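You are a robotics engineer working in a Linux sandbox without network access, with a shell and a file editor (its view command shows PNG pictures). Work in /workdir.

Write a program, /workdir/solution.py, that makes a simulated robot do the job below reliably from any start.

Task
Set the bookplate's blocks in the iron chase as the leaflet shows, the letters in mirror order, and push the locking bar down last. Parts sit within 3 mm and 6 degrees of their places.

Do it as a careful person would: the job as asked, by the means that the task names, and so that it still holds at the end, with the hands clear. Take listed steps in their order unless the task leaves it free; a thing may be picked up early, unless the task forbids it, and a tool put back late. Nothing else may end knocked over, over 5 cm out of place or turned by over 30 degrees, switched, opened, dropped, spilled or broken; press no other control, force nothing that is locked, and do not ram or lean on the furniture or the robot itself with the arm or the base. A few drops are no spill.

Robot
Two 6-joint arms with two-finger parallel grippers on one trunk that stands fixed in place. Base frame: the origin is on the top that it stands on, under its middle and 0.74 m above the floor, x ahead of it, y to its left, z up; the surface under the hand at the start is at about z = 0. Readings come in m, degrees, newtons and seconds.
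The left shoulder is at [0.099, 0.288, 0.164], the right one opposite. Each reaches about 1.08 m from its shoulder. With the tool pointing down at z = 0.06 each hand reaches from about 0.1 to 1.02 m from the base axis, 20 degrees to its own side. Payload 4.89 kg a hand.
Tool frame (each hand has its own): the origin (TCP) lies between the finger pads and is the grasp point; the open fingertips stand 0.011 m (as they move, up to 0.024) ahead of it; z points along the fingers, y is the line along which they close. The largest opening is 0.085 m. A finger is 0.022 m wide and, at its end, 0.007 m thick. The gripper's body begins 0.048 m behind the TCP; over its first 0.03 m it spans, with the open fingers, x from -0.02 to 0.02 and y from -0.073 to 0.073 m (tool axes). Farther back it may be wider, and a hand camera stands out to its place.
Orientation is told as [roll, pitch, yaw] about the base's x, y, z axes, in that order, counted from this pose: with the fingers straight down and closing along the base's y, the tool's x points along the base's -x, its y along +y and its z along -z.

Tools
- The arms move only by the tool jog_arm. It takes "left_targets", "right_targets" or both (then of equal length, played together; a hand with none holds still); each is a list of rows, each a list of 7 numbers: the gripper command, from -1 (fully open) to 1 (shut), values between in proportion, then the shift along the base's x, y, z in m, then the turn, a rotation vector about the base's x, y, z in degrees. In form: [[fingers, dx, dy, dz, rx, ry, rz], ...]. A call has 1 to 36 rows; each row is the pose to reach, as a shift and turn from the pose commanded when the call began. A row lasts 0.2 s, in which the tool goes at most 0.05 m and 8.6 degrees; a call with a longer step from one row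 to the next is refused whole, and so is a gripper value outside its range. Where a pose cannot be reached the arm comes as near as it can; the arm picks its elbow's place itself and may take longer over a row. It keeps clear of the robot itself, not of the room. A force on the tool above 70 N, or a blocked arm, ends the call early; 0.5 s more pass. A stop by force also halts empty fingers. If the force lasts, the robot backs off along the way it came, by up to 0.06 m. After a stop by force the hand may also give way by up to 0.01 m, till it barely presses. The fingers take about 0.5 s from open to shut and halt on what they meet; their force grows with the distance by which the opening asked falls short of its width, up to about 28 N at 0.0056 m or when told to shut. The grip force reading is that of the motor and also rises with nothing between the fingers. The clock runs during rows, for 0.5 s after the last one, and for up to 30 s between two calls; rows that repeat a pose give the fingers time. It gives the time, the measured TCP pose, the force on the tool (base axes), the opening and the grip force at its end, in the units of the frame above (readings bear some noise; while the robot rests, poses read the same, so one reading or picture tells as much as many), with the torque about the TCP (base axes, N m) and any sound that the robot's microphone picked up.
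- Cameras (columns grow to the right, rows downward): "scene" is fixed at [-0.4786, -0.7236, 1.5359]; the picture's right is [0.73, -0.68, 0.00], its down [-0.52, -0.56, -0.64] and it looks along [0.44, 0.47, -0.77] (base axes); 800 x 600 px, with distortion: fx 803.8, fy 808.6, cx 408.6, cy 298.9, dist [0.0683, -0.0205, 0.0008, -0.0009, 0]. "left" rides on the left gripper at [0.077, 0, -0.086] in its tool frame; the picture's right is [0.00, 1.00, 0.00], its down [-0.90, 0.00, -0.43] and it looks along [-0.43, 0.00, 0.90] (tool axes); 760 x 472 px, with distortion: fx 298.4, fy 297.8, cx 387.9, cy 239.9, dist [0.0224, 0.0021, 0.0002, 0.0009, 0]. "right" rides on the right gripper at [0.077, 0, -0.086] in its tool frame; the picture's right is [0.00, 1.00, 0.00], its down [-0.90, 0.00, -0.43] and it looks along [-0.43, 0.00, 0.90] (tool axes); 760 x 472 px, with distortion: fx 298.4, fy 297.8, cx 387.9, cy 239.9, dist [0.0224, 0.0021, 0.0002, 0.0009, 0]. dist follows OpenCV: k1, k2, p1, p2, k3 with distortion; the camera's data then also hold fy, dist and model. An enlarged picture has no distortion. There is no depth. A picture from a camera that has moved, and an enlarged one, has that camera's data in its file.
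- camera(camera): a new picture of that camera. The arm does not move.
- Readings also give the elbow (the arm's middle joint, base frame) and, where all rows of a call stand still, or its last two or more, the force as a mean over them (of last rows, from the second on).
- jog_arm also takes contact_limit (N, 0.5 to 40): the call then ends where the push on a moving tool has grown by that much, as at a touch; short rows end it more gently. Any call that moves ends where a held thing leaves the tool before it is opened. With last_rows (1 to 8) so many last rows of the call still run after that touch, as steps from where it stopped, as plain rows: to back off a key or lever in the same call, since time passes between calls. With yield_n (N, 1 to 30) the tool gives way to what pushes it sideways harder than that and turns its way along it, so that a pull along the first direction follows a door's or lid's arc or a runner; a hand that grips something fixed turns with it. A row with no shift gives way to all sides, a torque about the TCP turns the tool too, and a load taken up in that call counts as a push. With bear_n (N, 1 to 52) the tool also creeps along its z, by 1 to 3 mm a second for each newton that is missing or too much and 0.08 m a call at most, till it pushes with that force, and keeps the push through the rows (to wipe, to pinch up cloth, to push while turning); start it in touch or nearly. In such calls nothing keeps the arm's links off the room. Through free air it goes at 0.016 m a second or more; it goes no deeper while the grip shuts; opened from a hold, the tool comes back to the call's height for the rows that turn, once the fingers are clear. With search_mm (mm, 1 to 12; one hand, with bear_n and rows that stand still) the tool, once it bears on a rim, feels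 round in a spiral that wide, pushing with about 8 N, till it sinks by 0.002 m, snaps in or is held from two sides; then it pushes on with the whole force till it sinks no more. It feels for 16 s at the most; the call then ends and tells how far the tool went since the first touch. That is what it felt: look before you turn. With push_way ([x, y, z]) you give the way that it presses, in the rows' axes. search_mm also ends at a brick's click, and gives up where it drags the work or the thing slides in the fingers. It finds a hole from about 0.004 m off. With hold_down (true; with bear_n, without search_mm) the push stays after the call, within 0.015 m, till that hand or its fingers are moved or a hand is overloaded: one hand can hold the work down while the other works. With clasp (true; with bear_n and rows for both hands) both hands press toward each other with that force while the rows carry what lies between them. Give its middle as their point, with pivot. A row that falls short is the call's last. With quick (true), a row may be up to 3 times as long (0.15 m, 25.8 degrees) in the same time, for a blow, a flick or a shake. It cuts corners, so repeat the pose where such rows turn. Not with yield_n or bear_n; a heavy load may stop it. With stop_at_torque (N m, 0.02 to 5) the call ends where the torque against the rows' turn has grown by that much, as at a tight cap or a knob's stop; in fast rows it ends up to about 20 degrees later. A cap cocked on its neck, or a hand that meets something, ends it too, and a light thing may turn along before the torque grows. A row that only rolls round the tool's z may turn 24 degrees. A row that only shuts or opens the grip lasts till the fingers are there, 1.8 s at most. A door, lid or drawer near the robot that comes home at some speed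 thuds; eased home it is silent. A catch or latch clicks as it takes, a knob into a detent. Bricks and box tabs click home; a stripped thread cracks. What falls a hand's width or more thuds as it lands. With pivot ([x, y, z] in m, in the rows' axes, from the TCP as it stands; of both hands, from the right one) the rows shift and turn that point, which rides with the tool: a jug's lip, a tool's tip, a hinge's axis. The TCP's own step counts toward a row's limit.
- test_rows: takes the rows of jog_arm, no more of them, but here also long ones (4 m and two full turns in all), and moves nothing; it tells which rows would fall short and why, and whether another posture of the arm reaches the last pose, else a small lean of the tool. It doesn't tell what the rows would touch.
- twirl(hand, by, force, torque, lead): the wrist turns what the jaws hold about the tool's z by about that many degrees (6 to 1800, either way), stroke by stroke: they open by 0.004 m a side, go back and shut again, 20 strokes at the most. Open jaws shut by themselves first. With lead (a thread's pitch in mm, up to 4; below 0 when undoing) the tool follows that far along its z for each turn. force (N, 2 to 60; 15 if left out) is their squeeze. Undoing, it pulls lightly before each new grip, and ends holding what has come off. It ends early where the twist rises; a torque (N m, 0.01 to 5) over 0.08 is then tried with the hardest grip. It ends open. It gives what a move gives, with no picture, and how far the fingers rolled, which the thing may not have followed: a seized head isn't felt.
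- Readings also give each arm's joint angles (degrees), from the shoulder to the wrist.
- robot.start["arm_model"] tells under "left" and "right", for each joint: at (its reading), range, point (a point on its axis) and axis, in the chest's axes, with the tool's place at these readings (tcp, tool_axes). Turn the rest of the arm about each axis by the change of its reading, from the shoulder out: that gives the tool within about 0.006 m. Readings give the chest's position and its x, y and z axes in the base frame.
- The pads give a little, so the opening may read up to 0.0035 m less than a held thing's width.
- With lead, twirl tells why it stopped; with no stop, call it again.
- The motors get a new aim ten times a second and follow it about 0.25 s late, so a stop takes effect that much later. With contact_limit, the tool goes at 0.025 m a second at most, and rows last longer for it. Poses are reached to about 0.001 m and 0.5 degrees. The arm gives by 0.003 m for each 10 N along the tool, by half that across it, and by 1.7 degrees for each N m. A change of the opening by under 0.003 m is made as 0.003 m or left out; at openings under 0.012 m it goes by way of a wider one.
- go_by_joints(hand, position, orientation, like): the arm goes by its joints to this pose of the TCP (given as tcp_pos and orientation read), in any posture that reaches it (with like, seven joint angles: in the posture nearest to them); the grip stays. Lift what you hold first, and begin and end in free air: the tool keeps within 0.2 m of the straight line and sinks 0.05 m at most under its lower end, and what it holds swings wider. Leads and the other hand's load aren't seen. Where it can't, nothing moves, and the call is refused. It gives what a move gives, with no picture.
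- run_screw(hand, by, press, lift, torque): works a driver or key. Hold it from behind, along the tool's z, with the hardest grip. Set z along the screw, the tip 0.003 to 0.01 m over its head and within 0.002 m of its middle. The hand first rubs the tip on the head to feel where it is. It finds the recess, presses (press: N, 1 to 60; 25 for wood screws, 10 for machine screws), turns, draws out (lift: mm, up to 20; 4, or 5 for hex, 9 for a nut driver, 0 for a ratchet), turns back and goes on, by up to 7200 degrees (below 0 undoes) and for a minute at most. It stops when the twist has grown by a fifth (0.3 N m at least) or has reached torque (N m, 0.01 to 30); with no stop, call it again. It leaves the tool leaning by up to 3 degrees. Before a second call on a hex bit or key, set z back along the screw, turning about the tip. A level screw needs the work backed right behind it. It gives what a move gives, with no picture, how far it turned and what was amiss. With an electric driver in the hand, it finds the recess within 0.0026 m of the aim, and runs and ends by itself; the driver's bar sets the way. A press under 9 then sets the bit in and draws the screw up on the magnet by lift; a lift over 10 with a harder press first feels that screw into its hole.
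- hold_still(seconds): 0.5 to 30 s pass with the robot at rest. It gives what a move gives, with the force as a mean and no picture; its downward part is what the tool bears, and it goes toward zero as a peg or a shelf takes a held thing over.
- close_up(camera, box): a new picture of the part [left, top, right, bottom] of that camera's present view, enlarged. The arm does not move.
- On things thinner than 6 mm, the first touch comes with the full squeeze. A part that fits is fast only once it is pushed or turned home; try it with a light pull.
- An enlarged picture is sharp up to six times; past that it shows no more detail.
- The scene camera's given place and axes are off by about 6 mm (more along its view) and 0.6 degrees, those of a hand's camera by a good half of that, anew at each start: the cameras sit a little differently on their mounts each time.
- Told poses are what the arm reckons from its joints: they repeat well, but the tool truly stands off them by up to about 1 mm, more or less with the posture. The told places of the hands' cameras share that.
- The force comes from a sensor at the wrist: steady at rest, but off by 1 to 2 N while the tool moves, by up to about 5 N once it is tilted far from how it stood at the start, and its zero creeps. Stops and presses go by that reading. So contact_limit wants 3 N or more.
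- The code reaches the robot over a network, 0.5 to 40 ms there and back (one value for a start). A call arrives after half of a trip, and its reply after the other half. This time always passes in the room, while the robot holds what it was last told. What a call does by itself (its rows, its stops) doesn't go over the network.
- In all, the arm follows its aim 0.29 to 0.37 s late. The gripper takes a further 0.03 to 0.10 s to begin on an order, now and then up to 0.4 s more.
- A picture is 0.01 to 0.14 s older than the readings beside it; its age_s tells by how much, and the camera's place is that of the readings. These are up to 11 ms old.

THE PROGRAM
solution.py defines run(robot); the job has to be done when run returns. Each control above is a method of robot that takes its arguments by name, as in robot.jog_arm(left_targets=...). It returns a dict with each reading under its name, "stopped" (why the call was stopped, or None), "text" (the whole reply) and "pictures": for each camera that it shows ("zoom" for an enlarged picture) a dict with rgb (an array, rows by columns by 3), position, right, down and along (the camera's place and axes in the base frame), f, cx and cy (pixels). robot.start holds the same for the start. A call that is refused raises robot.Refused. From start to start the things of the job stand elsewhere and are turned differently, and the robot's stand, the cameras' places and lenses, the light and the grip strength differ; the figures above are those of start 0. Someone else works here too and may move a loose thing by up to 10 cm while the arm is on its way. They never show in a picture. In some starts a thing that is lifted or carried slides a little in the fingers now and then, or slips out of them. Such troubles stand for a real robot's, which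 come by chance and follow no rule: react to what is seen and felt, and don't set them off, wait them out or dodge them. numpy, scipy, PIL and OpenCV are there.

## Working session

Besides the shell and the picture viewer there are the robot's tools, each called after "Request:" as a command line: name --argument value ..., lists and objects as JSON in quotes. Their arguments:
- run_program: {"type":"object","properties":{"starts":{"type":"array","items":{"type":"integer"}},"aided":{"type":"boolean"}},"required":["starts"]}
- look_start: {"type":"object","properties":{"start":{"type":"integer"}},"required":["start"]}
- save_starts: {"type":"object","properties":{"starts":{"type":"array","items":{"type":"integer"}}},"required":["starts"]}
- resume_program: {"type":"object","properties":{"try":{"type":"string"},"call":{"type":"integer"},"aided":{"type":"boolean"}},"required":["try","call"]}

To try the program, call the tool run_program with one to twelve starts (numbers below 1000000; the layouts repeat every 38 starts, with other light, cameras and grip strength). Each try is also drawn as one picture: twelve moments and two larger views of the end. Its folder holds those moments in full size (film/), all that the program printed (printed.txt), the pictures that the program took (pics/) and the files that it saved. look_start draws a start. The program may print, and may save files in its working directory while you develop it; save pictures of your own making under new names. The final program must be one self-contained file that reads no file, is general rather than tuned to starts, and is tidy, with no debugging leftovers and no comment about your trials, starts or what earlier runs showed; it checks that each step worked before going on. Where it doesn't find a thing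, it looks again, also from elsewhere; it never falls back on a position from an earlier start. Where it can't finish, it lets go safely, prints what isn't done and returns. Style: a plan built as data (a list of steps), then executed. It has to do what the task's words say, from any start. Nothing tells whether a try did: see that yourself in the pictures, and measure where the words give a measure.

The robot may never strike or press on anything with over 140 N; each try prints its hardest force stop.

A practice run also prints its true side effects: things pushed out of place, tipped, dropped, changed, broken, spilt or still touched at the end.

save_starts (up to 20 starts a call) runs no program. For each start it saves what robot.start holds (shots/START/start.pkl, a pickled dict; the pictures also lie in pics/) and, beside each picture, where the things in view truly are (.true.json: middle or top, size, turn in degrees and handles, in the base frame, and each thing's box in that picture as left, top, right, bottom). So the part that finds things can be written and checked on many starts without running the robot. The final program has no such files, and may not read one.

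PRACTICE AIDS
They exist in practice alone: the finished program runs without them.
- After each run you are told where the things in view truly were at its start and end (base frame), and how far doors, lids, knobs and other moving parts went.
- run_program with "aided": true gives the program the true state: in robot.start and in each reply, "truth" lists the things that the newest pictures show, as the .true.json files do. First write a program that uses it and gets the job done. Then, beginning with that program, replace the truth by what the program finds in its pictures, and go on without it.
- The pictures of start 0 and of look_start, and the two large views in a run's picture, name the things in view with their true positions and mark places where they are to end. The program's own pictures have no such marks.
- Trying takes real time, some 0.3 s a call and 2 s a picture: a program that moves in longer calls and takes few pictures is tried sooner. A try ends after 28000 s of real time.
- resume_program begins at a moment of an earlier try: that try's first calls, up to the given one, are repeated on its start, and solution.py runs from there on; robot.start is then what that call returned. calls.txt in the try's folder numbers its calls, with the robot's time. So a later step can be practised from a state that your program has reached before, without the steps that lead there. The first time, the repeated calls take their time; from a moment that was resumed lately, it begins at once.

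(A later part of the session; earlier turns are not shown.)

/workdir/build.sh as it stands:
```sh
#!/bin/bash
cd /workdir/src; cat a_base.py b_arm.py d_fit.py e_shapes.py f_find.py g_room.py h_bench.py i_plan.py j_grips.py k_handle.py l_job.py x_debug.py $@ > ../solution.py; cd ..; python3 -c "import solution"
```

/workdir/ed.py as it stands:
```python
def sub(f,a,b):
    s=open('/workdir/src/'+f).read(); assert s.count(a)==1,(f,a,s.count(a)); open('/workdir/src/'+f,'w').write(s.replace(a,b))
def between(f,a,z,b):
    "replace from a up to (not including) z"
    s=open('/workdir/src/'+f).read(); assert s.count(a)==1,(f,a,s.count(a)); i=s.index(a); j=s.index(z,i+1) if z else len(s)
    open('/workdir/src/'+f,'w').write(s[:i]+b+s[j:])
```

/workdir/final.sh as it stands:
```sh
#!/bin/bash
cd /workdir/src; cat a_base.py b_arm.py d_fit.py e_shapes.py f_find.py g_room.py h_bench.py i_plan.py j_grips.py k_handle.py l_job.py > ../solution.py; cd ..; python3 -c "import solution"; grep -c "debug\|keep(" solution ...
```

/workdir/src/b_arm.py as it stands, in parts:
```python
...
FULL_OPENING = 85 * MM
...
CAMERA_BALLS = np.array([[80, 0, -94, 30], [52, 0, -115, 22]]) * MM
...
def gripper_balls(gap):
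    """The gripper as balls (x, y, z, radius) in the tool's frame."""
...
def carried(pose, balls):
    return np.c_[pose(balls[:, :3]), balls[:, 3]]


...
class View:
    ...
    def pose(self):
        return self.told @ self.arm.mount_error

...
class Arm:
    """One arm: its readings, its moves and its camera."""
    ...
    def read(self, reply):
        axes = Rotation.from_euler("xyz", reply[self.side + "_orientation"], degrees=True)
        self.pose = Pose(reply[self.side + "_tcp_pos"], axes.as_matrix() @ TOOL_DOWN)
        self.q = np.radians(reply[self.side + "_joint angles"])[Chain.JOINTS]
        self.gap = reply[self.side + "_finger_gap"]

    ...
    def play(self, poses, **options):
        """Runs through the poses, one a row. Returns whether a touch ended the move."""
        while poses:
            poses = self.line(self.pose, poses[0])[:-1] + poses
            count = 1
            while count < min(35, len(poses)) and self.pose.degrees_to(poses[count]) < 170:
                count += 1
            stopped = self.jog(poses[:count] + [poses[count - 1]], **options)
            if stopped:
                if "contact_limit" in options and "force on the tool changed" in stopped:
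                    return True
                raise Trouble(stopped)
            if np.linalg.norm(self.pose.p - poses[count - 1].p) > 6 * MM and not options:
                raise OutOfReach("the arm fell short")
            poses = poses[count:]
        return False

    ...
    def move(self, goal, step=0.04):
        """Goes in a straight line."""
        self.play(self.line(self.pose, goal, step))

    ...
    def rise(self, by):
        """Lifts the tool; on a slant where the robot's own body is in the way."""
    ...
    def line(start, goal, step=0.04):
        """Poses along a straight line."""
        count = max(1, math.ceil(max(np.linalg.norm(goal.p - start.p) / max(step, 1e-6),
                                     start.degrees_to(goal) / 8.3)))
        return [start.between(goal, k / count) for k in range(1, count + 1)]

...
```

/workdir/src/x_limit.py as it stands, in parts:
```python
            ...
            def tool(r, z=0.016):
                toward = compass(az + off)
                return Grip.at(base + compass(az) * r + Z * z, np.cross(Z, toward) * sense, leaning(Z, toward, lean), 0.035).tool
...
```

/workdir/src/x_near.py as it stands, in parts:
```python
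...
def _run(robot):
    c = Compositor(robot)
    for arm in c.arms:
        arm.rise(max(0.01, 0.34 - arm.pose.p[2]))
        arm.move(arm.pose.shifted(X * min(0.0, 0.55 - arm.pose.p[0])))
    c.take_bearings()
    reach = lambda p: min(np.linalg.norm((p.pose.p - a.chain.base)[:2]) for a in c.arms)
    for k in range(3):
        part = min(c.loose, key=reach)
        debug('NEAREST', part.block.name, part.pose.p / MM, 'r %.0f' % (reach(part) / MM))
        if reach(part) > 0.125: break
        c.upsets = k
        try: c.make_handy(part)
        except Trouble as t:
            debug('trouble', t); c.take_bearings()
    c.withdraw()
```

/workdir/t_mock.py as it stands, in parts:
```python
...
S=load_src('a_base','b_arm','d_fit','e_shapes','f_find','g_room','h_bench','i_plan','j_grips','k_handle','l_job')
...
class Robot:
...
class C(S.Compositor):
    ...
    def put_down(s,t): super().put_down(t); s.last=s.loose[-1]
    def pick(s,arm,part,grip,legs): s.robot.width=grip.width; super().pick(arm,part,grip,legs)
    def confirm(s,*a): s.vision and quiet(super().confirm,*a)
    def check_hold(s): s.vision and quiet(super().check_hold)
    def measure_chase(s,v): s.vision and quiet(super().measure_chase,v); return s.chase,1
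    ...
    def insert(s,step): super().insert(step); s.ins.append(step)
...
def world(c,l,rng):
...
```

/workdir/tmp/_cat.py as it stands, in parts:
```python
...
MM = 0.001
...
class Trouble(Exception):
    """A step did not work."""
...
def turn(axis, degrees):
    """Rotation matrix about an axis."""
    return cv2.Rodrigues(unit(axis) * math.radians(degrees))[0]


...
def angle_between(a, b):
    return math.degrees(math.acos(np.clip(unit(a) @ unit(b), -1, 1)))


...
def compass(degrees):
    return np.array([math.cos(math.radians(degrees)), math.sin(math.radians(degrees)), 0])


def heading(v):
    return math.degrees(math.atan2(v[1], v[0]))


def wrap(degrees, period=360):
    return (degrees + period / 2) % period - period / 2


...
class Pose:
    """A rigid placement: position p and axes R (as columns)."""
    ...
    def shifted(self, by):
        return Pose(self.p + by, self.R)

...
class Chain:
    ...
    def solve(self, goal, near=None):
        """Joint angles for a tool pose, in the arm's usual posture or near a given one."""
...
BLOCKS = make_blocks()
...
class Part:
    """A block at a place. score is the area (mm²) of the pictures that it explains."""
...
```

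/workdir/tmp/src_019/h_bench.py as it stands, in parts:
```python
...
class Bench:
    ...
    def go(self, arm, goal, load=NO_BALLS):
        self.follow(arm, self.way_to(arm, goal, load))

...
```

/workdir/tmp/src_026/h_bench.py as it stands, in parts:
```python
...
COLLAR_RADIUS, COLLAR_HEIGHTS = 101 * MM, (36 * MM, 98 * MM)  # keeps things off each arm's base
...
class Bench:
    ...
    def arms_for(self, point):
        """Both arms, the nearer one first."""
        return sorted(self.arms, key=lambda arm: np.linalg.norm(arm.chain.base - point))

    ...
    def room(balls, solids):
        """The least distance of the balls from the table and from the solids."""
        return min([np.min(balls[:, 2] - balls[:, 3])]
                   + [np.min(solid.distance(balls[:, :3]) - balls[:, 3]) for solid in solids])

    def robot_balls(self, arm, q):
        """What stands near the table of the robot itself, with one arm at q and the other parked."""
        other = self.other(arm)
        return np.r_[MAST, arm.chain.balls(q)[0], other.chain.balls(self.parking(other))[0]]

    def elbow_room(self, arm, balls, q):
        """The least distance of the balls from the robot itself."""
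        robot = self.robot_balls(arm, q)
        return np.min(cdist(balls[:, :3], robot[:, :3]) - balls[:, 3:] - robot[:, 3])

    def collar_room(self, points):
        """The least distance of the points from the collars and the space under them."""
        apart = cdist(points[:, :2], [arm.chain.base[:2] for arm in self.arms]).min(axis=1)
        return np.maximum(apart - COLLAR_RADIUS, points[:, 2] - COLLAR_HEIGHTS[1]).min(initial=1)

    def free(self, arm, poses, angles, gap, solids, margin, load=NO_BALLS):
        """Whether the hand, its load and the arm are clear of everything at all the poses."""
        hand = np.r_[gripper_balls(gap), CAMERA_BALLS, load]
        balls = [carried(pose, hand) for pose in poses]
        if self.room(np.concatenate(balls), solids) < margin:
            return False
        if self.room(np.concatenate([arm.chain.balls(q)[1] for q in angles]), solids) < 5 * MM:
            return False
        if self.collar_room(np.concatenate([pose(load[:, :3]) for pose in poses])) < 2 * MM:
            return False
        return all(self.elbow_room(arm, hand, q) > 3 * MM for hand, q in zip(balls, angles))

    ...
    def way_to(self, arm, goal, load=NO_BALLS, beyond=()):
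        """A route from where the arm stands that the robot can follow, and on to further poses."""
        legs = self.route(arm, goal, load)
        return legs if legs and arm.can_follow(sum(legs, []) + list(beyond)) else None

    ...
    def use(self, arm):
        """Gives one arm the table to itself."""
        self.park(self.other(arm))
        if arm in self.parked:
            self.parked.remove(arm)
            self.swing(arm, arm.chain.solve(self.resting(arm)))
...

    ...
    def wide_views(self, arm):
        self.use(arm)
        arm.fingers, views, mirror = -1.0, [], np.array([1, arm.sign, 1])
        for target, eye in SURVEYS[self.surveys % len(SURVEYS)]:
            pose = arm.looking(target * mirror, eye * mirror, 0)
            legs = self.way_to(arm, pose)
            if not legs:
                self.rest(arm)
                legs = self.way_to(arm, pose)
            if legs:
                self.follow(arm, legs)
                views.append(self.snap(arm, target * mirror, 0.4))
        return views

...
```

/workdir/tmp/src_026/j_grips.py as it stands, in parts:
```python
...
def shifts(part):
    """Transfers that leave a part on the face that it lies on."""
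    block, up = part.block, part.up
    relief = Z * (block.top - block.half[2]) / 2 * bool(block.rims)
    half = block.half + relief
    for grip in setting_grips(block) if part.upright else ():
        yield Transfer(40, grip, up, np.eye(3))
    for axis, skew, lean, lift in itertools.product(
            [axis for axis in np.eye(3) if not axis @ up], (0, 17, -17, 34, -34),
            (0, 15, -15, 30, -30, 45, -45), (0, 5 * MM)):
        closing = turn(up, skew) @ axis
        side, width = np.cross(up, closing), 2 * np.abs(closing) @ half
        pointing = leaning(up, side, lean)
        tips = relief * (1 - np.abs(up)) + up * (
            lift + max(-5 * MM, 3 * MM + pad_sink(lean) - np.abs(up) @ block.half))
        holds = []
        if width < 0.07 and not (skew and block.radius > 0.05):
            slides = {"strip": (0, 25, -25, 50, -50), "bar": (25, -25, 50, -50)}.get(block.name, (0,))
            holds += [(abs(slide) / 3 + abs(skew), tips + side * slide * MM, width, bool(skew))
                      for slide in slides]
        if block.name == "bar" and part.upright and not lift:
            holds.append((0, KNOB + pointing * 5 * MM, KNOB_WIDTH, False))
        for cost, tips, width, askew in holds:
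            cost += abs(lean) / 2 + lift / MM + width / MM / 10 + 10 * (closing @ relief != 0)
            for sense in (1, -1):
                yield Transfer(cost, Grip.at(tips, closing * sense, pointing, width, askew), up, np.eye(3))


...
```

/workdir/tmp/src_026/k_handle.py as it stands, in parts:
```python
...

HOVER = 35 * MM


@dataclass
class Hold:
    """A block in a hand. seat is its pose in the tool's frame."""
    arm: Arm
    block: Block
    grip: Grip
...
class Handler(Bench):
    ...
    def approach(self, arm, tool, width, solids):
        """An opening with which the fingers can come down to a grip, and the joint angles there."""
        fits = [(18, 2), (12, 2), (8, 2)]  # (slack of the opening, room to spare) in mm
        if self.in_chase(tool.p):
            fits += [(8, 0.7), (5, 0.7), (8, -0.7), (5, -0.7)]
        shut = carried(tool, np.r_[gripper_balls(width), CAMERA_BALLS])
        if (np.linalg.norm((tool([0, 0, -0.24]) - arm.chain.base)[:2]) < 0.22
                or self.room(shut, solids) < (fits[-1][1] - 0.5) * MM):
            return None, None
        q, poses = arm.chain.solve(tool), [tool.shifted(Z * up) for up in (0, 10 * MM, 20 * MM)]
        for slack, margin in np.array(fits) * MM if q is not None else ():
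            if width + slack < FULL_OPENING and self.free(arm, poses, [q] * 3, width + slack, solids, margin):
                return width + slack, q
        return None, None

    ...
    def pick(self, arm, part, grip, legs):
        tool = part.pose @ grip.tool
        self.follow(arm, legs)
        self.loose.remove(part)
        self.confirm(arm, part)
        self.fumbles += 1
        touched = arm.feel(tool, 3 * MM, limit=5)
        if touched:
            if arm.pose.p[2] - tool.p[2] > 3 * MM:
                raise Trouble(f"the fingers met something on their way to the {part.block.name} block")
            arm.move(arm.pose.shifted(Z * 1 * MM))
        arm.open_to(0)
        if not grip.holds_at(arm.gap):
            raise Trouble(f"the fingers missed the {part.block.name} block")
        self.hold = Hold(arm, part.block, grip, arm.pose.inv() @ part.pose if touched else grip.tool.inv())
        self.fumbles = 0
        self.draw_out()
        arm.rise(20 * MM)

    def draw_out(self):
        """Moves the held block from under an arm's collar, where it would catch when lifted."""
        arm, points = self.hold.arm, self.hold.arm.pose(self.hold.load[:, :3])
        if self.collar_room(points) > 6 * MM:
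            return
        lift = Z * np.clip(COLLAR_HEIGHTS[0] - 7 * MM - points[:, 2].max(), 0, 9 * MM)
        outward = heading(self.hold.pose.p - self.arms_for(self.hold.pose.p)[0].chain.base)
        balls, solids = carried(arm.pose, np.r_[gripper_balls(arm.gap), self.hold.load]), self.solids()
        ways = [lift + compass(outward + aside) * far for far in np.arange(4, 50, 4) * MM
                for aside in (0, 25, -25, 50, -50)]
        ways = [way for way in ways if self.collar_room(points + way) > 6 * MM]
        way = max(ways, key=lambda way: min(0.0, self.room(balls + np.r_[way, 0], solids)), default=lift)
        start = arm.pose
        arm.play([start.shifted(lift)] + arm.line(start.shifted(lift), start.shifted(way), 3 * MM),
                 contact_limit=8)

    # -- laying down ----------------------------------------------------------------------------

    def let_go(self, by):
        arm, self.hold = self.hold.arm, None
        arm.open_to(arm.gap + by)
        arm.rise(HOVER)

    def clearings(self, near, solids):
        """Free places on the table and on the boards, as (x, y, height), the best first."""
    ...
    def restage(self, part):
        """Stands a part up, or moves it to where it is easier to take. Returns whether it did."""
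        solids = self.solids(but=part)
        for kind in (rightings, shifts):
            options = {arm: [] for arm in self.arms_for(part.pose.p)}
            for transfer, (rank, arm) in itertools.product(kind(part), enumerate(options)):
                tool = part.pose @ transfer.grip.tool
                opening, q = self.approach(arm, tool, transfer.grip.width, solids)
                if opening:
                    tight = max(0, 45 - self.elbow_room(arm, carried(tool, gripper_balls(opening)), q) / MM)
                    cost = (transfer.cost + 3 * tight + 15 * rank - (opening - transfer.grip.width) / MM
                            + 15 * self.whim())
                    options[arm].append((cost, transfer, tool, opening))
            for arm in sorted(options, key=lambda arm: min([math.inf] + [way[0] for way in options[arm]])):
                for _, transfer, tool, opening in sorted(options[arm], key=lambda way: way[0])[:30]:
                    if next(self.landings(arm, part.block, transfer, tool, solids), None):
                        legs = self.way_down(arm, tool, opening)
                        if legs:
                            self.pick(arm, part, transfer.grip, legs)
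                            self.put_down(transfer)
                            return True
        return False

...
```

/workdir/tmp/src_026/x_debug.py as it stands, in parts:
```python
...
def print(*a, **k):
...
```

```bash
cd /workdir && python3 - <<'EOF'
from ed import sub, between
sub('b_arm.py', '''                raise Trouble(stopped)
''', '''                raise (OutOfReach if "near the robot's body" in stopped else Trouble)(stopped)
''')
between('h_bench.py', '''    def elbow_room(self''', '''    def free(self''', '''    def elbow_room(self, arm, balls, q):
        """The least distance of the balls from where the robot doesn't let its hands go."""
        robot = self.robot_balls(arm, q)
        links = np.min(cdist(balls[:, :3], robot[:, :3]) - balls[:, 3:] - robot[:, 3]) - 6 * MM
        beyond = np.c_[self.beside_collar(balls), np.abs(balls[:, 2] - np.mean(COLLAR_HEIGHTS))
                       - np.ptp(COLLAR_HEIGHTS) / 2]
        return min(links, np.min(np.linalg.norm(np.maximum(beyond, 0), axis=1) - balls[:, 3]))

    def beside_collar(self, points):
        return cdist(points[:, :2], [arm.chain.base[:2] for arm in self.arms]).min(axis=1) - COLLAR_RADIUS

    def collar_room(self, points):
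        """The least distance of the points from the collars and the space under them."""
        return np.maximum(self.beside_collar(points), points[:, 2] - COLLAR_HEIGHTS[1]).min(initial=1)

''')
sub('h_bench.py', 'self.elbow_room(arm, hand, q) > 3 * MM', 'self.elbow_room(arm, hand, q) > 4 * MM')

sub('j_grips.py', '''            (0, 15, -15, 30, -30, 45, -45), (0, 5 * MM)):''', '''            (0, 15, -15, 30, -30, 45, -45, 60, -60), (0, 5 * MM)):''')
sub('j_grips.py', '''            slides = {"strip": (0, 25, -25, 50, -50), "bar": (25, -25, 50, -50)}.get(block.name, (0,))
''', '''            near_end = np.sign(lean) * max(0, np.abs(np.cross(up, axis)) @ block.half / MM - 8)
            slides = {"strip": (0, 25, -25, 50, -50), "bar": (25, -25, 50, -50)}.get(
                block.name, {0, 0 if skew else near_end})
''')

sub('k_handle.py', '''        q, poses = arm.chain.solve(tool), [tool.shifted(Z * up) for up in (0, 10 * MM, 20 * MM)]
''', '''        q, poses = arm.chain.solve(tool), Arm.line(hovering(tool), tool, 12 * MM)
''')
sub('k_handle.py', '''HOVER = 35 * MM

''', '''HOVER = 35 * MM


def hovering(tool):
    """The pose from which the fingers go straight ahead to a grip."""
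    return tool @ Pose(-Z * HOVER)

''')
sub('k_handle.py', '''        self.use(arm)
        arm.fingers = 1 - 2 * opening / FULL_OPENING
        return self.way_to(arm, tool.shifted(Z * HOVER), beyond=[tool])
''', '''        """A route to just before a grip that the robot allows with room to spare toward its base."""
        self.use(arm)
        arm.fingers = 1 - 2 * opening / FULL_OPENING
        spare = compass(heading(self.arms_for(tool.p)[0].chain.base - tool.p)) * 5 * MM
        beyond = [pose.shifted(spare) for pose in Arm.line(hovering(tool), tool, 12 * MM)]
        return self.way_to(arm, hovering(tool), beyond=beyond + [tool])
''')
sub('k_handle.py', '''        if touched:
            if arm.pose.p[2] - tool.p[2] > 3 * MM:
                raise Trouble(f"the fingers met something on their way to the {part.block.name} block")
            arm.move(arm.pose.shifted(Z * 1 * MM))
''', '''        if (tool.p - arm.pose.p) @ tool.R[:, 2] > 3 * MM:
            raise Trouble(f"the fingers met something on their way to the {part.block.name} block")
        if touched:
            arm.move(arm.pose.shifted(Z * 1 * MM))
''')
between('k_handle.py', '''        arm, points = self.hold.arm, self.hold.arm.pose(self.hold.load[:, :3])
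''', '''    # -- laying down''', '''        arm, start = self.hold.arm, self.hold.arm.pose
        hand, load = carried(start, gripper_balls(arm.gap)), carried(start, self.hold.load)
        balls, solids = np.r_[hand, load], self.solids()
        if self.collar_room(balls) > 6 * MM:
            return
        lift = np.clip(COLLAR_HEIGHTS[0] - 7 * MM - load[:, 2].max(), 0, 9 * MM)
        outward = heading(self.hold.pose.p - self.arms_for(self.hold.pose.p)[0].chain.base)
        ways = [Z * lift + compass(outward + aside) * far for far in np.arange(12, 50, 4) * MM
                for aside in (0, 25, -25, 50, -50)]
        ways = [way for way in ways if self.collar_room(balls[:, :3] + way) > 6 * MM]
        way = max(ways, key=lambda way: min(0.0, self.room(balls + np.r_[way, 0], solids)), default=Z * lift)
        lifted = start.shifted(Z * np.clip(self.elbow_room(arm, hand, arm.q) - 3 * MM, 0, lift))
        arm.play([lifted] + arm.line(lifted, start.shifted(way), 3 * MM), contact_limit=8)

''')
sub('k_handle.py', '''                    tight = max(0, 45 - self.elbow_room(arm, carried(tool, gripper_balls(opening)), q) / MM)
                    cost = (transfer.cost + 3 * tight + 15 * rank - (opening - transfer.grip.width) / MM
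''', '''                    hand = carried(tool, np.r_[gripper_balls(opening), CAMERA_BALLS])
                    tight = max(0, 14 - self.elbow_room(arm, hand, q) / MM)
                    cost = (transfer.cost + 3 * tight + 15 * rank - (opening - transfer.grip.width) / MM
''')
EOF
grep -n "q\] \* 3" src/k_handle.py; python3 - <<'EOF'
import sys; sys.path.insert(0,'/workdir')
import math
print(math.ceil(35/12))
EOF
cat > t_near.py <<'EOF'
"""Offline: which grip is chosen for a block near the left base."""
import sys
from t_mock import *
def chosen(name,r,az,yaw,lay=13):
    st=pickle.load(open(f'shots/{lay}/start.pkl','rb')); ro=Robot(st); c=ro.c=C(ro); c.robot=ro; c.ins=[]
    world(c,lay,np.random.default_rng(0)); b=S.BLOCKS[name]
    part=S.Part(b,S.Pose(c.arms[0].chain.base+S.compass(az)*r/1000+Z*b.half[2],S.turn(Z,yaw)),1,1,1,True)
    c.loose=[part]
    for a in c.arms: a.rise(0.04)
    c.use(c.arms[0]); out=[]
    pick=c.pick
    def p(arm,part,grip,legs):
        t=part.pose@grip.tool; out.append('%s lean %.0f off %.0f w %.0f%s room %.0f'%(arm.side[0],S.angle_between(t.R[:,2],-Z),S.wrap(S.heading(-t.R[:,2])-az),grip.width*1000,' askew'*grip.askew,1000*c.elbow_room(arm,S.carried(t,np.r_[S.gripper_balls(0.0425*(1-arm.fingers)),S.CAMERA_BALLS]),arm.chain.solve(t))))
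        pick(arm,part,grip,legs)
    c.pick=p
    try: c.restage(part)
    except S.Trouble as t: out.append(str(t))
    return ' '.join(out) or '-'
if __name__=='__main__':
    name=sys.argv[1]; az=int(sys.argv[2])
    for r in map(int,sys.argv[3:]):
        t0=time.time(); print(r,[(rel,chosen(name,r,az,az+rel)) for rel in (0,22,45,67,90,112,135,157)],'%.0f s'%(time.time()-t0),flush=True)
EOF
timeout 550 python3 t_near.py I -20 105 95 120
```

```text
77:            if width + slack < FULL_OPENING and self.free(arm, poses, [q] * 3, width + slack, solids, margin):
3
105 [(0, 'l lean 45 off 0 w 34 room 12'), (22, 'l lean 60 off 22 w 34 room 7'), (45, 'l lean 60 off -45 w 12 room 8'), (67, 'l lean 45 off -23 w 12 room 11'), (90, 'l lean 45 off 0 w 12 room 17'), (112, 'l lean 45 off 22 w 12 room 12'), (135, 'l lean 60 off 45 w 12 room 8'), (157, 'l lean 60 off -23 w 34 room 7')] 22 s
95 [(0, 'l lean 60 off 0 w 34 room 8'), (22, 'l lean 60 off 5 w 36 askew room 7'), (45, 'l lean 60 off 11 w 35 askew room 6'), (67, 'l lean 60 off -23 w 12 room 8'), (90, 'l lean 45 off 0 w 12 room 10'), (112, 'l lean 60 off 22 w 12 room 8'), (135, 'l lean 60 off -11 w 35 askew room 6'), (157, 'l lean 60 off -6 w 36 askew room 7')] 21 s
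120 [(0, 'l lean 30 off 0 w 34 room 19'), (22, 'l lean 45 off 22 w 34 room 14'), (45, 'l lean 45 off -45 w 12 room 15'), (67, 'l lean 45 off -23 w 12 room 15'), (90, 'l lean 30 off 0 w 12 room 28'), (112, 'l lean 30 off 22 w 12 room 21'), (135, 'r lean 30 off 45 w 12 room 5'), (157, 'l lean 45 off -23 w 34 room 14')] 20 s
```

```bash
cd /workdir && python3 - <<'EOF'
from ed import sub
sub('k_handle.py', '''        q, poses = arm.chain.solve(tool), Arm.line(hovering(tool), tool, 12 * MM)
''', '''        q, poses = arm.chain.solve(tool), [hovering(tool).between(tool, share) for share in (0, 0.4, 0.7, 1)]
''')
sub('k_handle.py', '[q] * 3, width + slack', '[q] * 4, width + slack')
s=open('t_mock.py').read()
s=s.replace("    def pick(s,arm,part,grip,legs): s.robot.width=grip.width; super().pick(arm,part,grip,legs)",
"""    def pick(s,arm,part,grip,legs):
        if sys._getframe(1).f_code.co_name=='restage': LOG.append('restage %s %s%.0f%s'%(part.block.name,arm.side[0],S.angle_between((part.pose@grip.tool).R[:,2],-Z),' ASKEW'*grip.askew))
        s.robot.width=grip.width; super().pick(arm,part,grip,legs)""")
open('t_mock.py','w').write(s)
EOF
(OMP_NUM_THREADS=1 timeout 560 python3 t_mock.py 1 $(seq 0 18) > tmp/m1.txt 2>&1 &) ; OMP_NUM_THREADS=1 timeout 560 python3 t_mock.py 1 $(seq 19 37) > tmp/m2.txt 2>&1; sleep 15; cat tmp/m1.txt tmp/m2.txt | grep -v "^The \|Stopped\|^$" | cut -c1-170
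```

```text
0 15/14 calls 474 t 672 cpu 14 E l0 ; E l30 ; B l0 ASKEW ; B l30
1 15/14 calls 452 t 639 cpu 8 I l30 ; I l30 ; S l30
2 15/14 calls 457 t 665 cpu 10 X l30 ; B l15 ; I r30
3 15/14 calls 477 t 699 cpu 20 X l9 ; I l45 ; bar r30 ; bar r0
   advance > advance > find > survey [('left', [0.395, 0.38, 0.287], [-17.0, -2.0, 99.0, 61.0, 90.0, -18.0])]
Trying again: the chase is not to be seen
  EXC survey
4 11/13 calls 359 t 515 cpu 10 I l0 ; I l30
5 15/14 calls 393 t 567 cpu 5 
6 15/14 calls 448 t 620 cpu 14 L l30 ; B l0 ; B l30
7 15/14 calls 456 t 669 cpu 14 E r0 ; X l30 ; S l22
8 15/13 calls 402 t 560 cpu 7 S l15 ; S l0
9 15/13 calls 380 t 537 cpu 6 B r0
10 15/14 calls 409 t 568 cpu 9 I l60
11 15/14 calls 429 t 606 cpu 9 L l27 ; I l30
12 15/14 calls 403 t 605 cpu 5 
13 15/14 calls 407 t 567 cpu 9 I l60
14 15/14 calls 417 t 615 cpu 9 L l41
   advance > advance > find > survey [('left', [0.395, 0.38, 0.287], [-16.0, -2.0, 99.0, 61.0, 90.0, -18.0])]
Trying again: the chase is not to be seen
  EXC survey
15 11/13 calls 372 t 595 cpu 9 E l30 ; B r0
19 15/13 calls 422 t 595 cpu 11 E r0 ; L l60 ; L l0
20 15/14 calls 460 t 686 cpu 8 L l57 ; R l30 ; bar r30
   advance > advance > find > survey [('right', [0.395, -0.38, 0.287], [-16.0, -2.0, 99.0, 61.0, 90.0, -18.0])]
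Trying again: the chase is not to be seen
  EXC survey
21 11/12 calls 291 t 417 cpu 5 
   advance > advance > find > survey [('right', [0.395, -0.38, 0.287], [-17.0, -2.0, 99.0, 61.0, 90.0, -18.0])]
Trying again: the chase is not to be seen
  EXC survey
22 11/13 calls 315 t 449 cpu 5 
23 15/14 calls 430 t 625 cpu 10 L l30 ; I l30
24 15/13 calls 426 t 607 cpu 10 I l25 ; I l30 ; S l30
25 15/13 calls 384 t 550 cpu 5 E l0
26 15/14 calls 428 t 601 cpu 10 R l30 ; I l45
27 15/14 calls 451 t 623 cpu 13 E l0 ; E l30 ; I l15
   advance > advance > find > survey [('left', [0.395, 0.38, 0.287], [-17.0, -3.0, 99.0, 61.0, 90.0, -18.0])]
Trying again: the chase is not to be seen
  EXC survey
28 11/12 calls 312 t 447 cpu 6 I l30
29 15/13 calls 368 t 532 cpu 4 
30 15/14 calls 391 t 549 cpu 5 
31 15/14 calls 440 t 654 cpu 7 E l30 ; R l30
32 15/14 calls 413 t 594 cpu 5 X l30
33 15/13 calls 441 t 648 cpu 10 E l30 ; I l30 ; S l37
34 15/14 calls 417 t 604 cpu 6 L l42
35 15/13 calls 384 t 536 cpu 9 L l30
36 15/12 calls 387 t 564 cpu 9 X l30 ; I l30
   advance > advance > find > survey [('left', [0.395, 0.38, 0.287], [-17.0, -2.0, 99.0, 61.0, 90.0, -18.0])]
Trying again: the chase is not to be seen
  EXC survey
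37 11/13 calls 347 t 480 cpu 9 L l36 ; B l30
```

```bash
cd /workdir && tail -3 tmp/m1.txt | cut -c1-150; sed -i 's/if reach(part) > 0.125: break/if reach(part) > 0.16 and k: break/' src/x_near.py && ./build.sh x_near.py
```

```text
  EXC survey
15 11/13 calls 372 t 595 cpu 9 E l30 ; B r0
16 15/13 calls 396 t 581 cpu 6 X l15
```

Request:
run_program --starts '[127,124,131,117,20,25]' --aided true

```text
start 127: the program ran to its end; ended at 273 s after 173 calls; force stops 0; side effects: none; picture: runs/030_start127/film.png
truly, at the start (base frame, m): iron chase middle [0.289, 0.036, 0.009], turned 170.0 degrees; letter e block middle [0.349, 0.276, 0.02], turned -131.0 degrees; letter x block middle [0.262, 0.189, 0.02], turned -51.0 degrees; blank space block middle [0.132, 0.238, 0.01], turned 55.0 degrees; letter l block middle [0.242, 0.361, 0.02], turned 38.0 degrees; letter i block middle [0.328, 0.218, 0.02], turned -24.0 degrees; letter b block middle [0.309, 0.333, 0.02], turned -48.0 degrees; letter r block middle [0.285, 0.276, 0.02], turned 18.0 degrees; letter i block middle [0.161, 0.393, 0.012], turned -155.0 degrees; letter s block middle [0.41, 0.32, 0.02], turned 79.0 degrees; fern block middle [0.338, -0.143, 0.02], turned -37.0 degrees; flower block middle [0.421, -0.124, 0.02], turned -92.0 degrees; flower block middle [0.426, -0.291, 0.017], turned 73.0 degrees; spacing strip middle [0.274, -0.186, 0.015], turned -90.0 degrees; locking bar middle [0.159, -0.263, 0.02], turned -60.0 degrees; bookplate leaflet middle [0.617, -0.048, 0.133], turned -92.0 degrees
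truly, at the end (base frame, m): iron chase middle [0.289, 0.036, 0.009], turned 170.0 degrees; letter e block middle [0.349, 0.276, 0.02], turned -131.0 degrees; letter x block middle [0.262, 0.189, 0.02], turned -51.0 degrees; blank space block middle [0.132, 0.238, 0.01], turned 55.0 degrees; letter l block middle [0.242, 0.361, 0.02], turned 38.0 degrees; letter i block middle [0.328, 0.218, 0.02], turned -24.0 degrees; letter b block middle [0.309, 0.333, 0.02], turned -48.0 degrees; letter r block middle [0.285, 0.276, 0.02], turned 18.0 degrees; letter i block middle [0.348, 0.442, 0.012], turned -100.0 degrees; letter s block middle [0.41, 0.32, 0.02], turned 79.0 degrees; flower block middle [0.426, -0.291, 0.017], turned 73.0 degrees; locking bar middle [0.159, -0.263, 0.02], turned -60.0 degrees

 169  263 NEAREST bar [ 159.4 -263.     6.4] r 186
 173  273 END cpu 56 wall 302
..........................................................................................................................................................................................................................................................................................................................................................................................................................................................................................................................................................................................................................................................................................................................................................................................................................................................................................................................................................................................................................................................................................................................................................................................................................................................................................................................................................................................................................................................................................................................................................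...................................................................................................................................................................................................................................................................................................................................................................................................................................................................................................................................................................................................................................................................................................................................................................................................................................................................................................................................... END calls 173 []

start 124: the program ran to its end; ended at 279 s after 173 calls; force stops 0; side effects: none; picture: runs/030_start124/film.png
truly, at the start (base frame, m): iron chase middle [0.266, 0.038, 0.009], turned -87.0 degrees; letter e block middle [0.433, 0.238, 0.02], turned 47.0 degrees; letter x block middle [0.432, 0.368, 0.02], turned 126.0 degrees; blank space block middle [0.165, 0.256, 0.01], turned -131.0 degrees; letter l block middle [0.249, 0.318, 0.02], turned -107.0 degrees; letter i block middle [0.456, 0.316, 0.016], turned -89.0 degrees; letter b block middle [0.383, 0.182, 0.02], turned -53.0 degrees; letter r block middle [0.312, 0.231, 0.02], turned -155.0 degrees; letter s block middle [0.298, 0.172, 0.017], turned 159.0 degrees; fern block middle [0.347, -0.25, 0.02], turned 57.0 degrees; flower block middle [0.364, -0.132, 0.02],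 turned 178.0 degrees; flower block middle [0.453, -0.168, 0.02], turned 155.0 degrees; spacing strip middle [0.28, -0.2, 0.015], turned -92.0 degrees; locking bar middle [0.178, -0.28, 0.026], turned 41.0 degrees; bookplate leaflet middle [0.606, 0.04, 0.133], turned -91.0 degrees; block board middle [0.335, -0.2, 0.004], turned -90.0 degrees
truly, at the end (base frame, m): iron chase middle [0.266, 0.038, 0.009], turned -87.0 degrees; letter e block middle [0.433, 0.238, 0.02], turned 47.0 degrees; letter x block middle [0.432, 0.368, 0.02], turned 125.0 degrees; blank space block middle [0.165, 0.256, 0.01], turned -131.0 degrees; letter l block middle [0.249, 0.318, 0.02], turned -108.0 degrees; letter i block middle [0.456, 0.316, 0.016], turned -89.0 degrees; letter b block middle [0.383, 0.182, 0.02], turned -53.0 degrees; letter r block middle [0.312, 0.231, 0.02], turned -155.0 degrees; letter i block middle [0.33, 0.325, 0.02], turned 62.0 degrees; letter s block middle [0.298, 0.172, 0.017], turned 159.0 degrees; fern block middle [0.347, -0.25, 0.02], turned 57.0 degrees; flower block middle [0.364, -0.132, 0.02], turned 178.0 degrees; flower block middle [0.453, -0.168, 0.02], turned 155.0 degrees; spacing strip middle [0.28, -0.2, 0.015], turned -92.0 degrees; locking bar middle [0.178, -0.28, 0.026], turned 41.0 degrees

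 169  269 NEAREST bar [ 179.8 -279.2   13.1] r 185
 173  279 END cpu 59 wall 310
...............................................................................................................................................................................................................................................................................................................................................................................................................................................................................................................................................................................................................................................................................................................................................................................................................................................................................................................................................................................................................................................................................................................................................................................................................................................................................................................................................................................................................................................................................................................................................................................................................................................................................................................................................................................................................................................................................................................................................................................................................................................................................................................................................................................................................................................................................................................................................................................................................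................................................................................. END calls 173 []

start 131: the program ran to its end; ended at 323 s after 190 calls; force stops 0; side effects: none; picture: runs/030_start131/film.png
truly, at the start (base frame, m): iron chase middle [0.283, 0.049, 0.009], turned -10.0 degrees; letter e block middle [0.353, 0.393, 0.017], turned 38.0 degrees; letter x block middle [0.449, 0.373, 0.02], turned 139.0 degrees; blank space block middle [0.144, 0.239, 0.01], turned -172.0 degrees; letter i block middle [0.284, 0.351, 0.02], turned -157.0 degrees; letter b block middle [0.459, 0.187, 0.017], turned 77.0 degrees; letter r block middle [0.388, 0.313, 0.02], turned 95.0 degrees; letter s block middle [0.411, 0.226, 0.02], turned 11.0 degrees; fern block middle [0.339, -0.149, 0.02], turned 105.0 degrees; flower block middle [0.441, -0.132, 0.02], turned -168.0 degrees; flower block middle [0.471, -0.226, 0.019], turned -114.0 degrees; spacing strip middle [0.296, -0.29, 0.015], turned -71.0 degrees; locking bar middle [0.146, -0.25, 0.024], turned -31.0 degrees; bookplate leaflet middle [0.589, 0.072, 0.133], turned -90.0 degrees; block board middle [0.334, -0.198, 0.004], turned -86.0 degrees
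truly, at the end (base frame, m): iron chase middle [0.283, 0.049, 0.009], turned -10.0 degrees; letter e block middle [0.353, 0.393, 0.017], turned 38.0 degrees; letter x block middle [0.449, 0.373, 0.02], turned 139.0 degrees; blank space block middle [0.144, 0.239, 0.01], turned -172.0 degrees; letter l block middle [0.299, 0.24, 0.02], turned 44.0 degrees; letter i block middle [0.286, 0.346, 0.02], turned -164.0 degrees; letter b block middle [0.46, 0.187, 0.017], turned 77.0 degrees; letter r block middle [0.388, 0.313, 0.02], turned 96.0 degrees; letter i block middle [0.14, 0.14, 0.012], turned 113.0 degrees; letter s block middle [0.411, 0.226, 0.02], turned 11.0 degrees; fern block middle [0.339, -0.149, 0.02], turned 105.0 degrees; flower block middle [0.441, -0.132, 0.02], turned -168.0 degrees; flower block middle [0.471, -0.226, 0.019], turned -114.0 degrees; spacing strip middle [0.296, -0.29, 0.015], turned -71.0 degrees; locking bar middle [0.146, -0.25, 0.024], turned -31.0 degrees

 186  310 NEAREST bar [ 147.2 -251.5   15.2] r 190
 190  323 END cpu 62 wall 354
......................................................................................................................................................................................................................................................................................................................................................................................................................................................................................................................................................................................................................................................................................................................................................................................................................................................................................................................................................................................................................................................................................................................................................................................................................................................................................................................................................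.......................................................................................................................................................................................................................................................................................................................................................................................................................................................................................................................................................................................................................................................................................................................................................................................................................................................................................................................................................................................................................................................................................................................................... END calls 190 []

start 117: the program ran to its end; ended at 303 s after 195 calls; force stops 0; side effects: none; picture: runs/030_start117/film.png
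truly, at the start (base frame, m): iron chase middle [0.359, 0.052, 0.009], turned -8.0 degrees; letter e block middle [0.343, 0.19, 0.02], turned -166.0 degrees; letter x block middle [0.455, 0.348, 0.017], turned 153.0 degrees; blank space block middle [0.26, 0.273, 0.018], turned 72.0 degrees; letter l block middle [0.2, 0.399, 0.012], turned -29.0 degrees; letter i block middle [0.288, 0.183, 0.02], turned -108.0 degrees; letter b block middle [0.422, 0.249, 0.02], turned -176.0 degrees; letter r block middle [0.256, 0.36, 0.02], turned -68.0 degrees; letter i block middle [0.14, 0.329, 0.012], turned -14.0 degrees; letter s block middle [0.396, 0.193, 0.02], turned 57.0 degrees; fern block middle [0.213, -0.092, 0.019], turned -105.0 degrees; flower block middle [0.339, -0.109, 0.02], turned 149.0 degrees; flower block middle [0.438, -0.275, 0.02], turned 79.0 degrees; spacing strip middle [0.273, -0.196, 0.015], turned -94.0 degrees; locking bar middle [0.156, -0.237, 0.01], turned -98.0 degrees; bookplate leaflet middle [0.6, 0.087, 0.133], turned -87.0 degrees
truly, at the end (base frame, m): iron chase middle [0.359, 0.052, 0.009], turned -8.0 degrees; letter e block middle [0.343, 0.19, 0.02], turned -166.0 degrees; letter x block middle [0.455, 0.348, 0.017], turned 153.0 degrees; letter l block middle [0.338, 0.321, 0.02], turned -30.0 degrees; letter b block middle [0.422, 0.249, 0.02], turned -176.0 degrees; letter r block middle [0.256, 0.36, 0.02], turned -68.0 degrees; letter s block middle [0.396, 0.193, 0.02], turned 57.0 degrees; locking bar middle [0.156, -0.237, 0.01], turned -98.0 degrees
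. 1.]
 191  293 NEAREST R [257.4 360.   17.8] r 206
 195  303 END cpu 60 wall 328
..............................................................................................................................................................................................................................................................................................................................................................................................................................................................................................................................................................................................................................................................................................................................................................................................................................................................................................................................................................................................................................................................................................................................................................................................................................................................................................................................................................................................................................................................................................................................................................................................................................................................................................................................................................................................................................................................................................................................................................................................................................................................................................................................................................................................................................................................................................................................................................................................................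.................................................................................. END calls 195 []

start 20: the program ran to its end; ended at 301 s after 195 calls; force stops 0; side effects: none; picture: runs/030_start20/film.png
truly, at the start (base frame, m): iron chase middle [0.3, 0.022, 0.009], turned -98.0 degrees; letter e block middle [0.399, 0.168, 0.017], turned 155.0 degrees; letter x block middle [0.417, 0.376, 0.02], turned 180.0 degrees; blank space block middle [0.214, 0.263, 0.018], turned 10.0 degrees; letter l block middle [0.202, 0.404, 0.009], turned -108.0 degrees; letter i block middle [0.38, 0.235, 0.02], turned -33.0 degrees; letter b block middle [0.322, 0.342, 0.02], turned 48.0 degrees; letter r block middle [0.289, 0.41, 0.011], turned 71.0 degrees; letter i block middle [0.197, 0.336, 0.017], turned -77.0 degrees; letter s block middle [0.344, 0.185, 0.02], turned -36.0 degrees; fern block middle [0.478, -0.283, 0.018], turned 118.0 degrees; flower block middle [0.423, -0.177, 0.02], turned 78.0 degrees; flower block middle [0.386, -0.309, 0.018], turned 105.0 degrees; spacing strip middle [0.28, -0.2, 0.015], turned -92.0 degrees; locking bar middle [0.25, -0.338, 0.01], turned -4.0 degrees; bookplate leaflet middle [0.599, -0.001, 0.133], turned -91.0 degrees
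truly, at the end (base frame, m): iron chase middle [0.3, 0.022, 0.009], turned -98.0 degrees; letter e block middle [0.399, 0.168, 0.017], turned 155.0 degrees; letter x block middle [0.417, 0.376, 0.02], turned 180.0 degrees; letter l block middle [0.362, 0.46, 0.009], turned 162.0 degrees; letter i block middle [0.38, 0.235, 0.02], turned -33.0 degrees; letter b block middle [0.322, 0.342, 0.02], turned 48.0 degrees; letter r block middle [0.289, 0.41, 0.011], turned 71.0 degrees; letter s block middle [0.344, 0.185, 0.02], turned -36.0 degrees; fern block middle [0.478, -0.283, 0.018], turned 118.0 degrees; flower block middle [0.423, -0.177, 0.02], turned 78.0 degrees; flower block middle [0.386, -0.309, 0.018], turned 105.0 degrees
 -0.]
 190  285 NEAREST I [198.3 336.3  17. ] r 162
 195  301 END cpu 67 wall 343
.................................................................................................................................................................................................................................................................................................................................................................................................................................................................................................................................................................................................................................................................................................................................................................................................................................................................................................................................................................................................................................................................................................................................................................................................................................................................................................................................................................................................................................................................................................................................................................................................................................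............................................................................................................................................................................................................................................................................................................................................................................................................................................................................................................................................................................................................................................................................................................................................................................................................................................................... END calls 195 []

start 25: the program ran to its end; ended at 315 s after 197 calls; force stops 0; side effects: none; picture: runs/030_start25/film.png
truly, at the start (base frame, m): iron chase middle [0.199, -0.016, 0.009], turned 119.0 degrees; letter e block middle [0.419, 0.18, 0.01], turned 78.0 degrees; letter x block middle [0.292, 0.229, 0.02], turned -119.0 degrees; blank space block middle [0.099, 0.133, 0.01], turned 93.0 degrees; letter i block middle [0.37, 0.137, 0.02], turned -13.0 degrees; letter b block middle [0.325, 0.164, 0.02], turned -130.0 degrees; letter r block middle [0.25, 0.324, 0.02], turned 8.0 degrees; letter i block middle [0.195, 0.297, 0.02], turned -145.0 degrees; letter s block middle [0.241, 0.173, 0.02], turned -98.0 degrees; fern block middle [0.299, -0.256, 0.02], turned -82.0 degrees; flower block middle [0.396, -0.256, 0.02], turned 129.0 degrees; flower block middle [0.426, -0.331, 0.019], turned -89.0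 degrees; spacing strip middle [0.219, -0.196, 0.015], turned -174.0 degrees; locking bar middle [0.105, -0.295, 0.025], turned 163.0 degrees; bookplate leaflet middle [0.573, -0.029, 0.133], turned -93.0 degrees; block board middle [0.287, -0.257, 0.004], turned -87.0 degrees
truly, at the end (base frame, m): iron chase middle [0.199, -0.016, 0.009], turned 119.0 degrees; letter e block middle [0.419, 0.18, 0.01], turned 78.0 degrees; letter x block middle [0.292, 0.229, 0.02], turned -119.0 degrees; blank space block middle [0.099, 0.133, 0.01], turned 93.0 degrees; letter l block middle [0.34, 0.3, 0.02], turned 89.0 degrees; letter i block middle [0.37, 0.137, 0.02], turned -13.0 degrees; letter b block middle [0.325, 0.164, 0.02], turned -130.0 degrees; letter r block middle [0.25, 0.324, 0.02], turned 8.0 degrees; letter i block middle [0.195, 0.297, 0.02], turned -145.0 degrees; letter s block middle [0.241, 0.173, 0.02], turned -98.0 degrees; fern block middle [0.299, -0.256, 0.02], turned -82.0 degrees; flower block middle [0.396, -0.256, 0.02], turned 129.0 degrees; flower block middle [0.426, -0.331, 0.019], turned -89.0 degrees; spacing strip middle [0.219, -0.196, 0.015], turned -174.0 degrees; locking bar middle [0.38, -0.459, 0.02], turned 118.0 degrees
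. 1.]
 193  304 NEAREST I [195.6 297.3  19.2] r 183
 197  315 END cpu 60 wall 337
..............................................................................................................................................................................................................................................................................................................................................................................................................................................................................................................................................................................................................................................................................................................................................................................................................................................................................................................................................................................................................................................................................................................................................................................................................................................................................................................................................................................................................................................................................................................................................................................................................................................................................................................................................................................................................................................................................................................................................................................................................................................................................................................................................................................................................................................................................................................................................................................................................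.................................................................................. END calls 197 []
```

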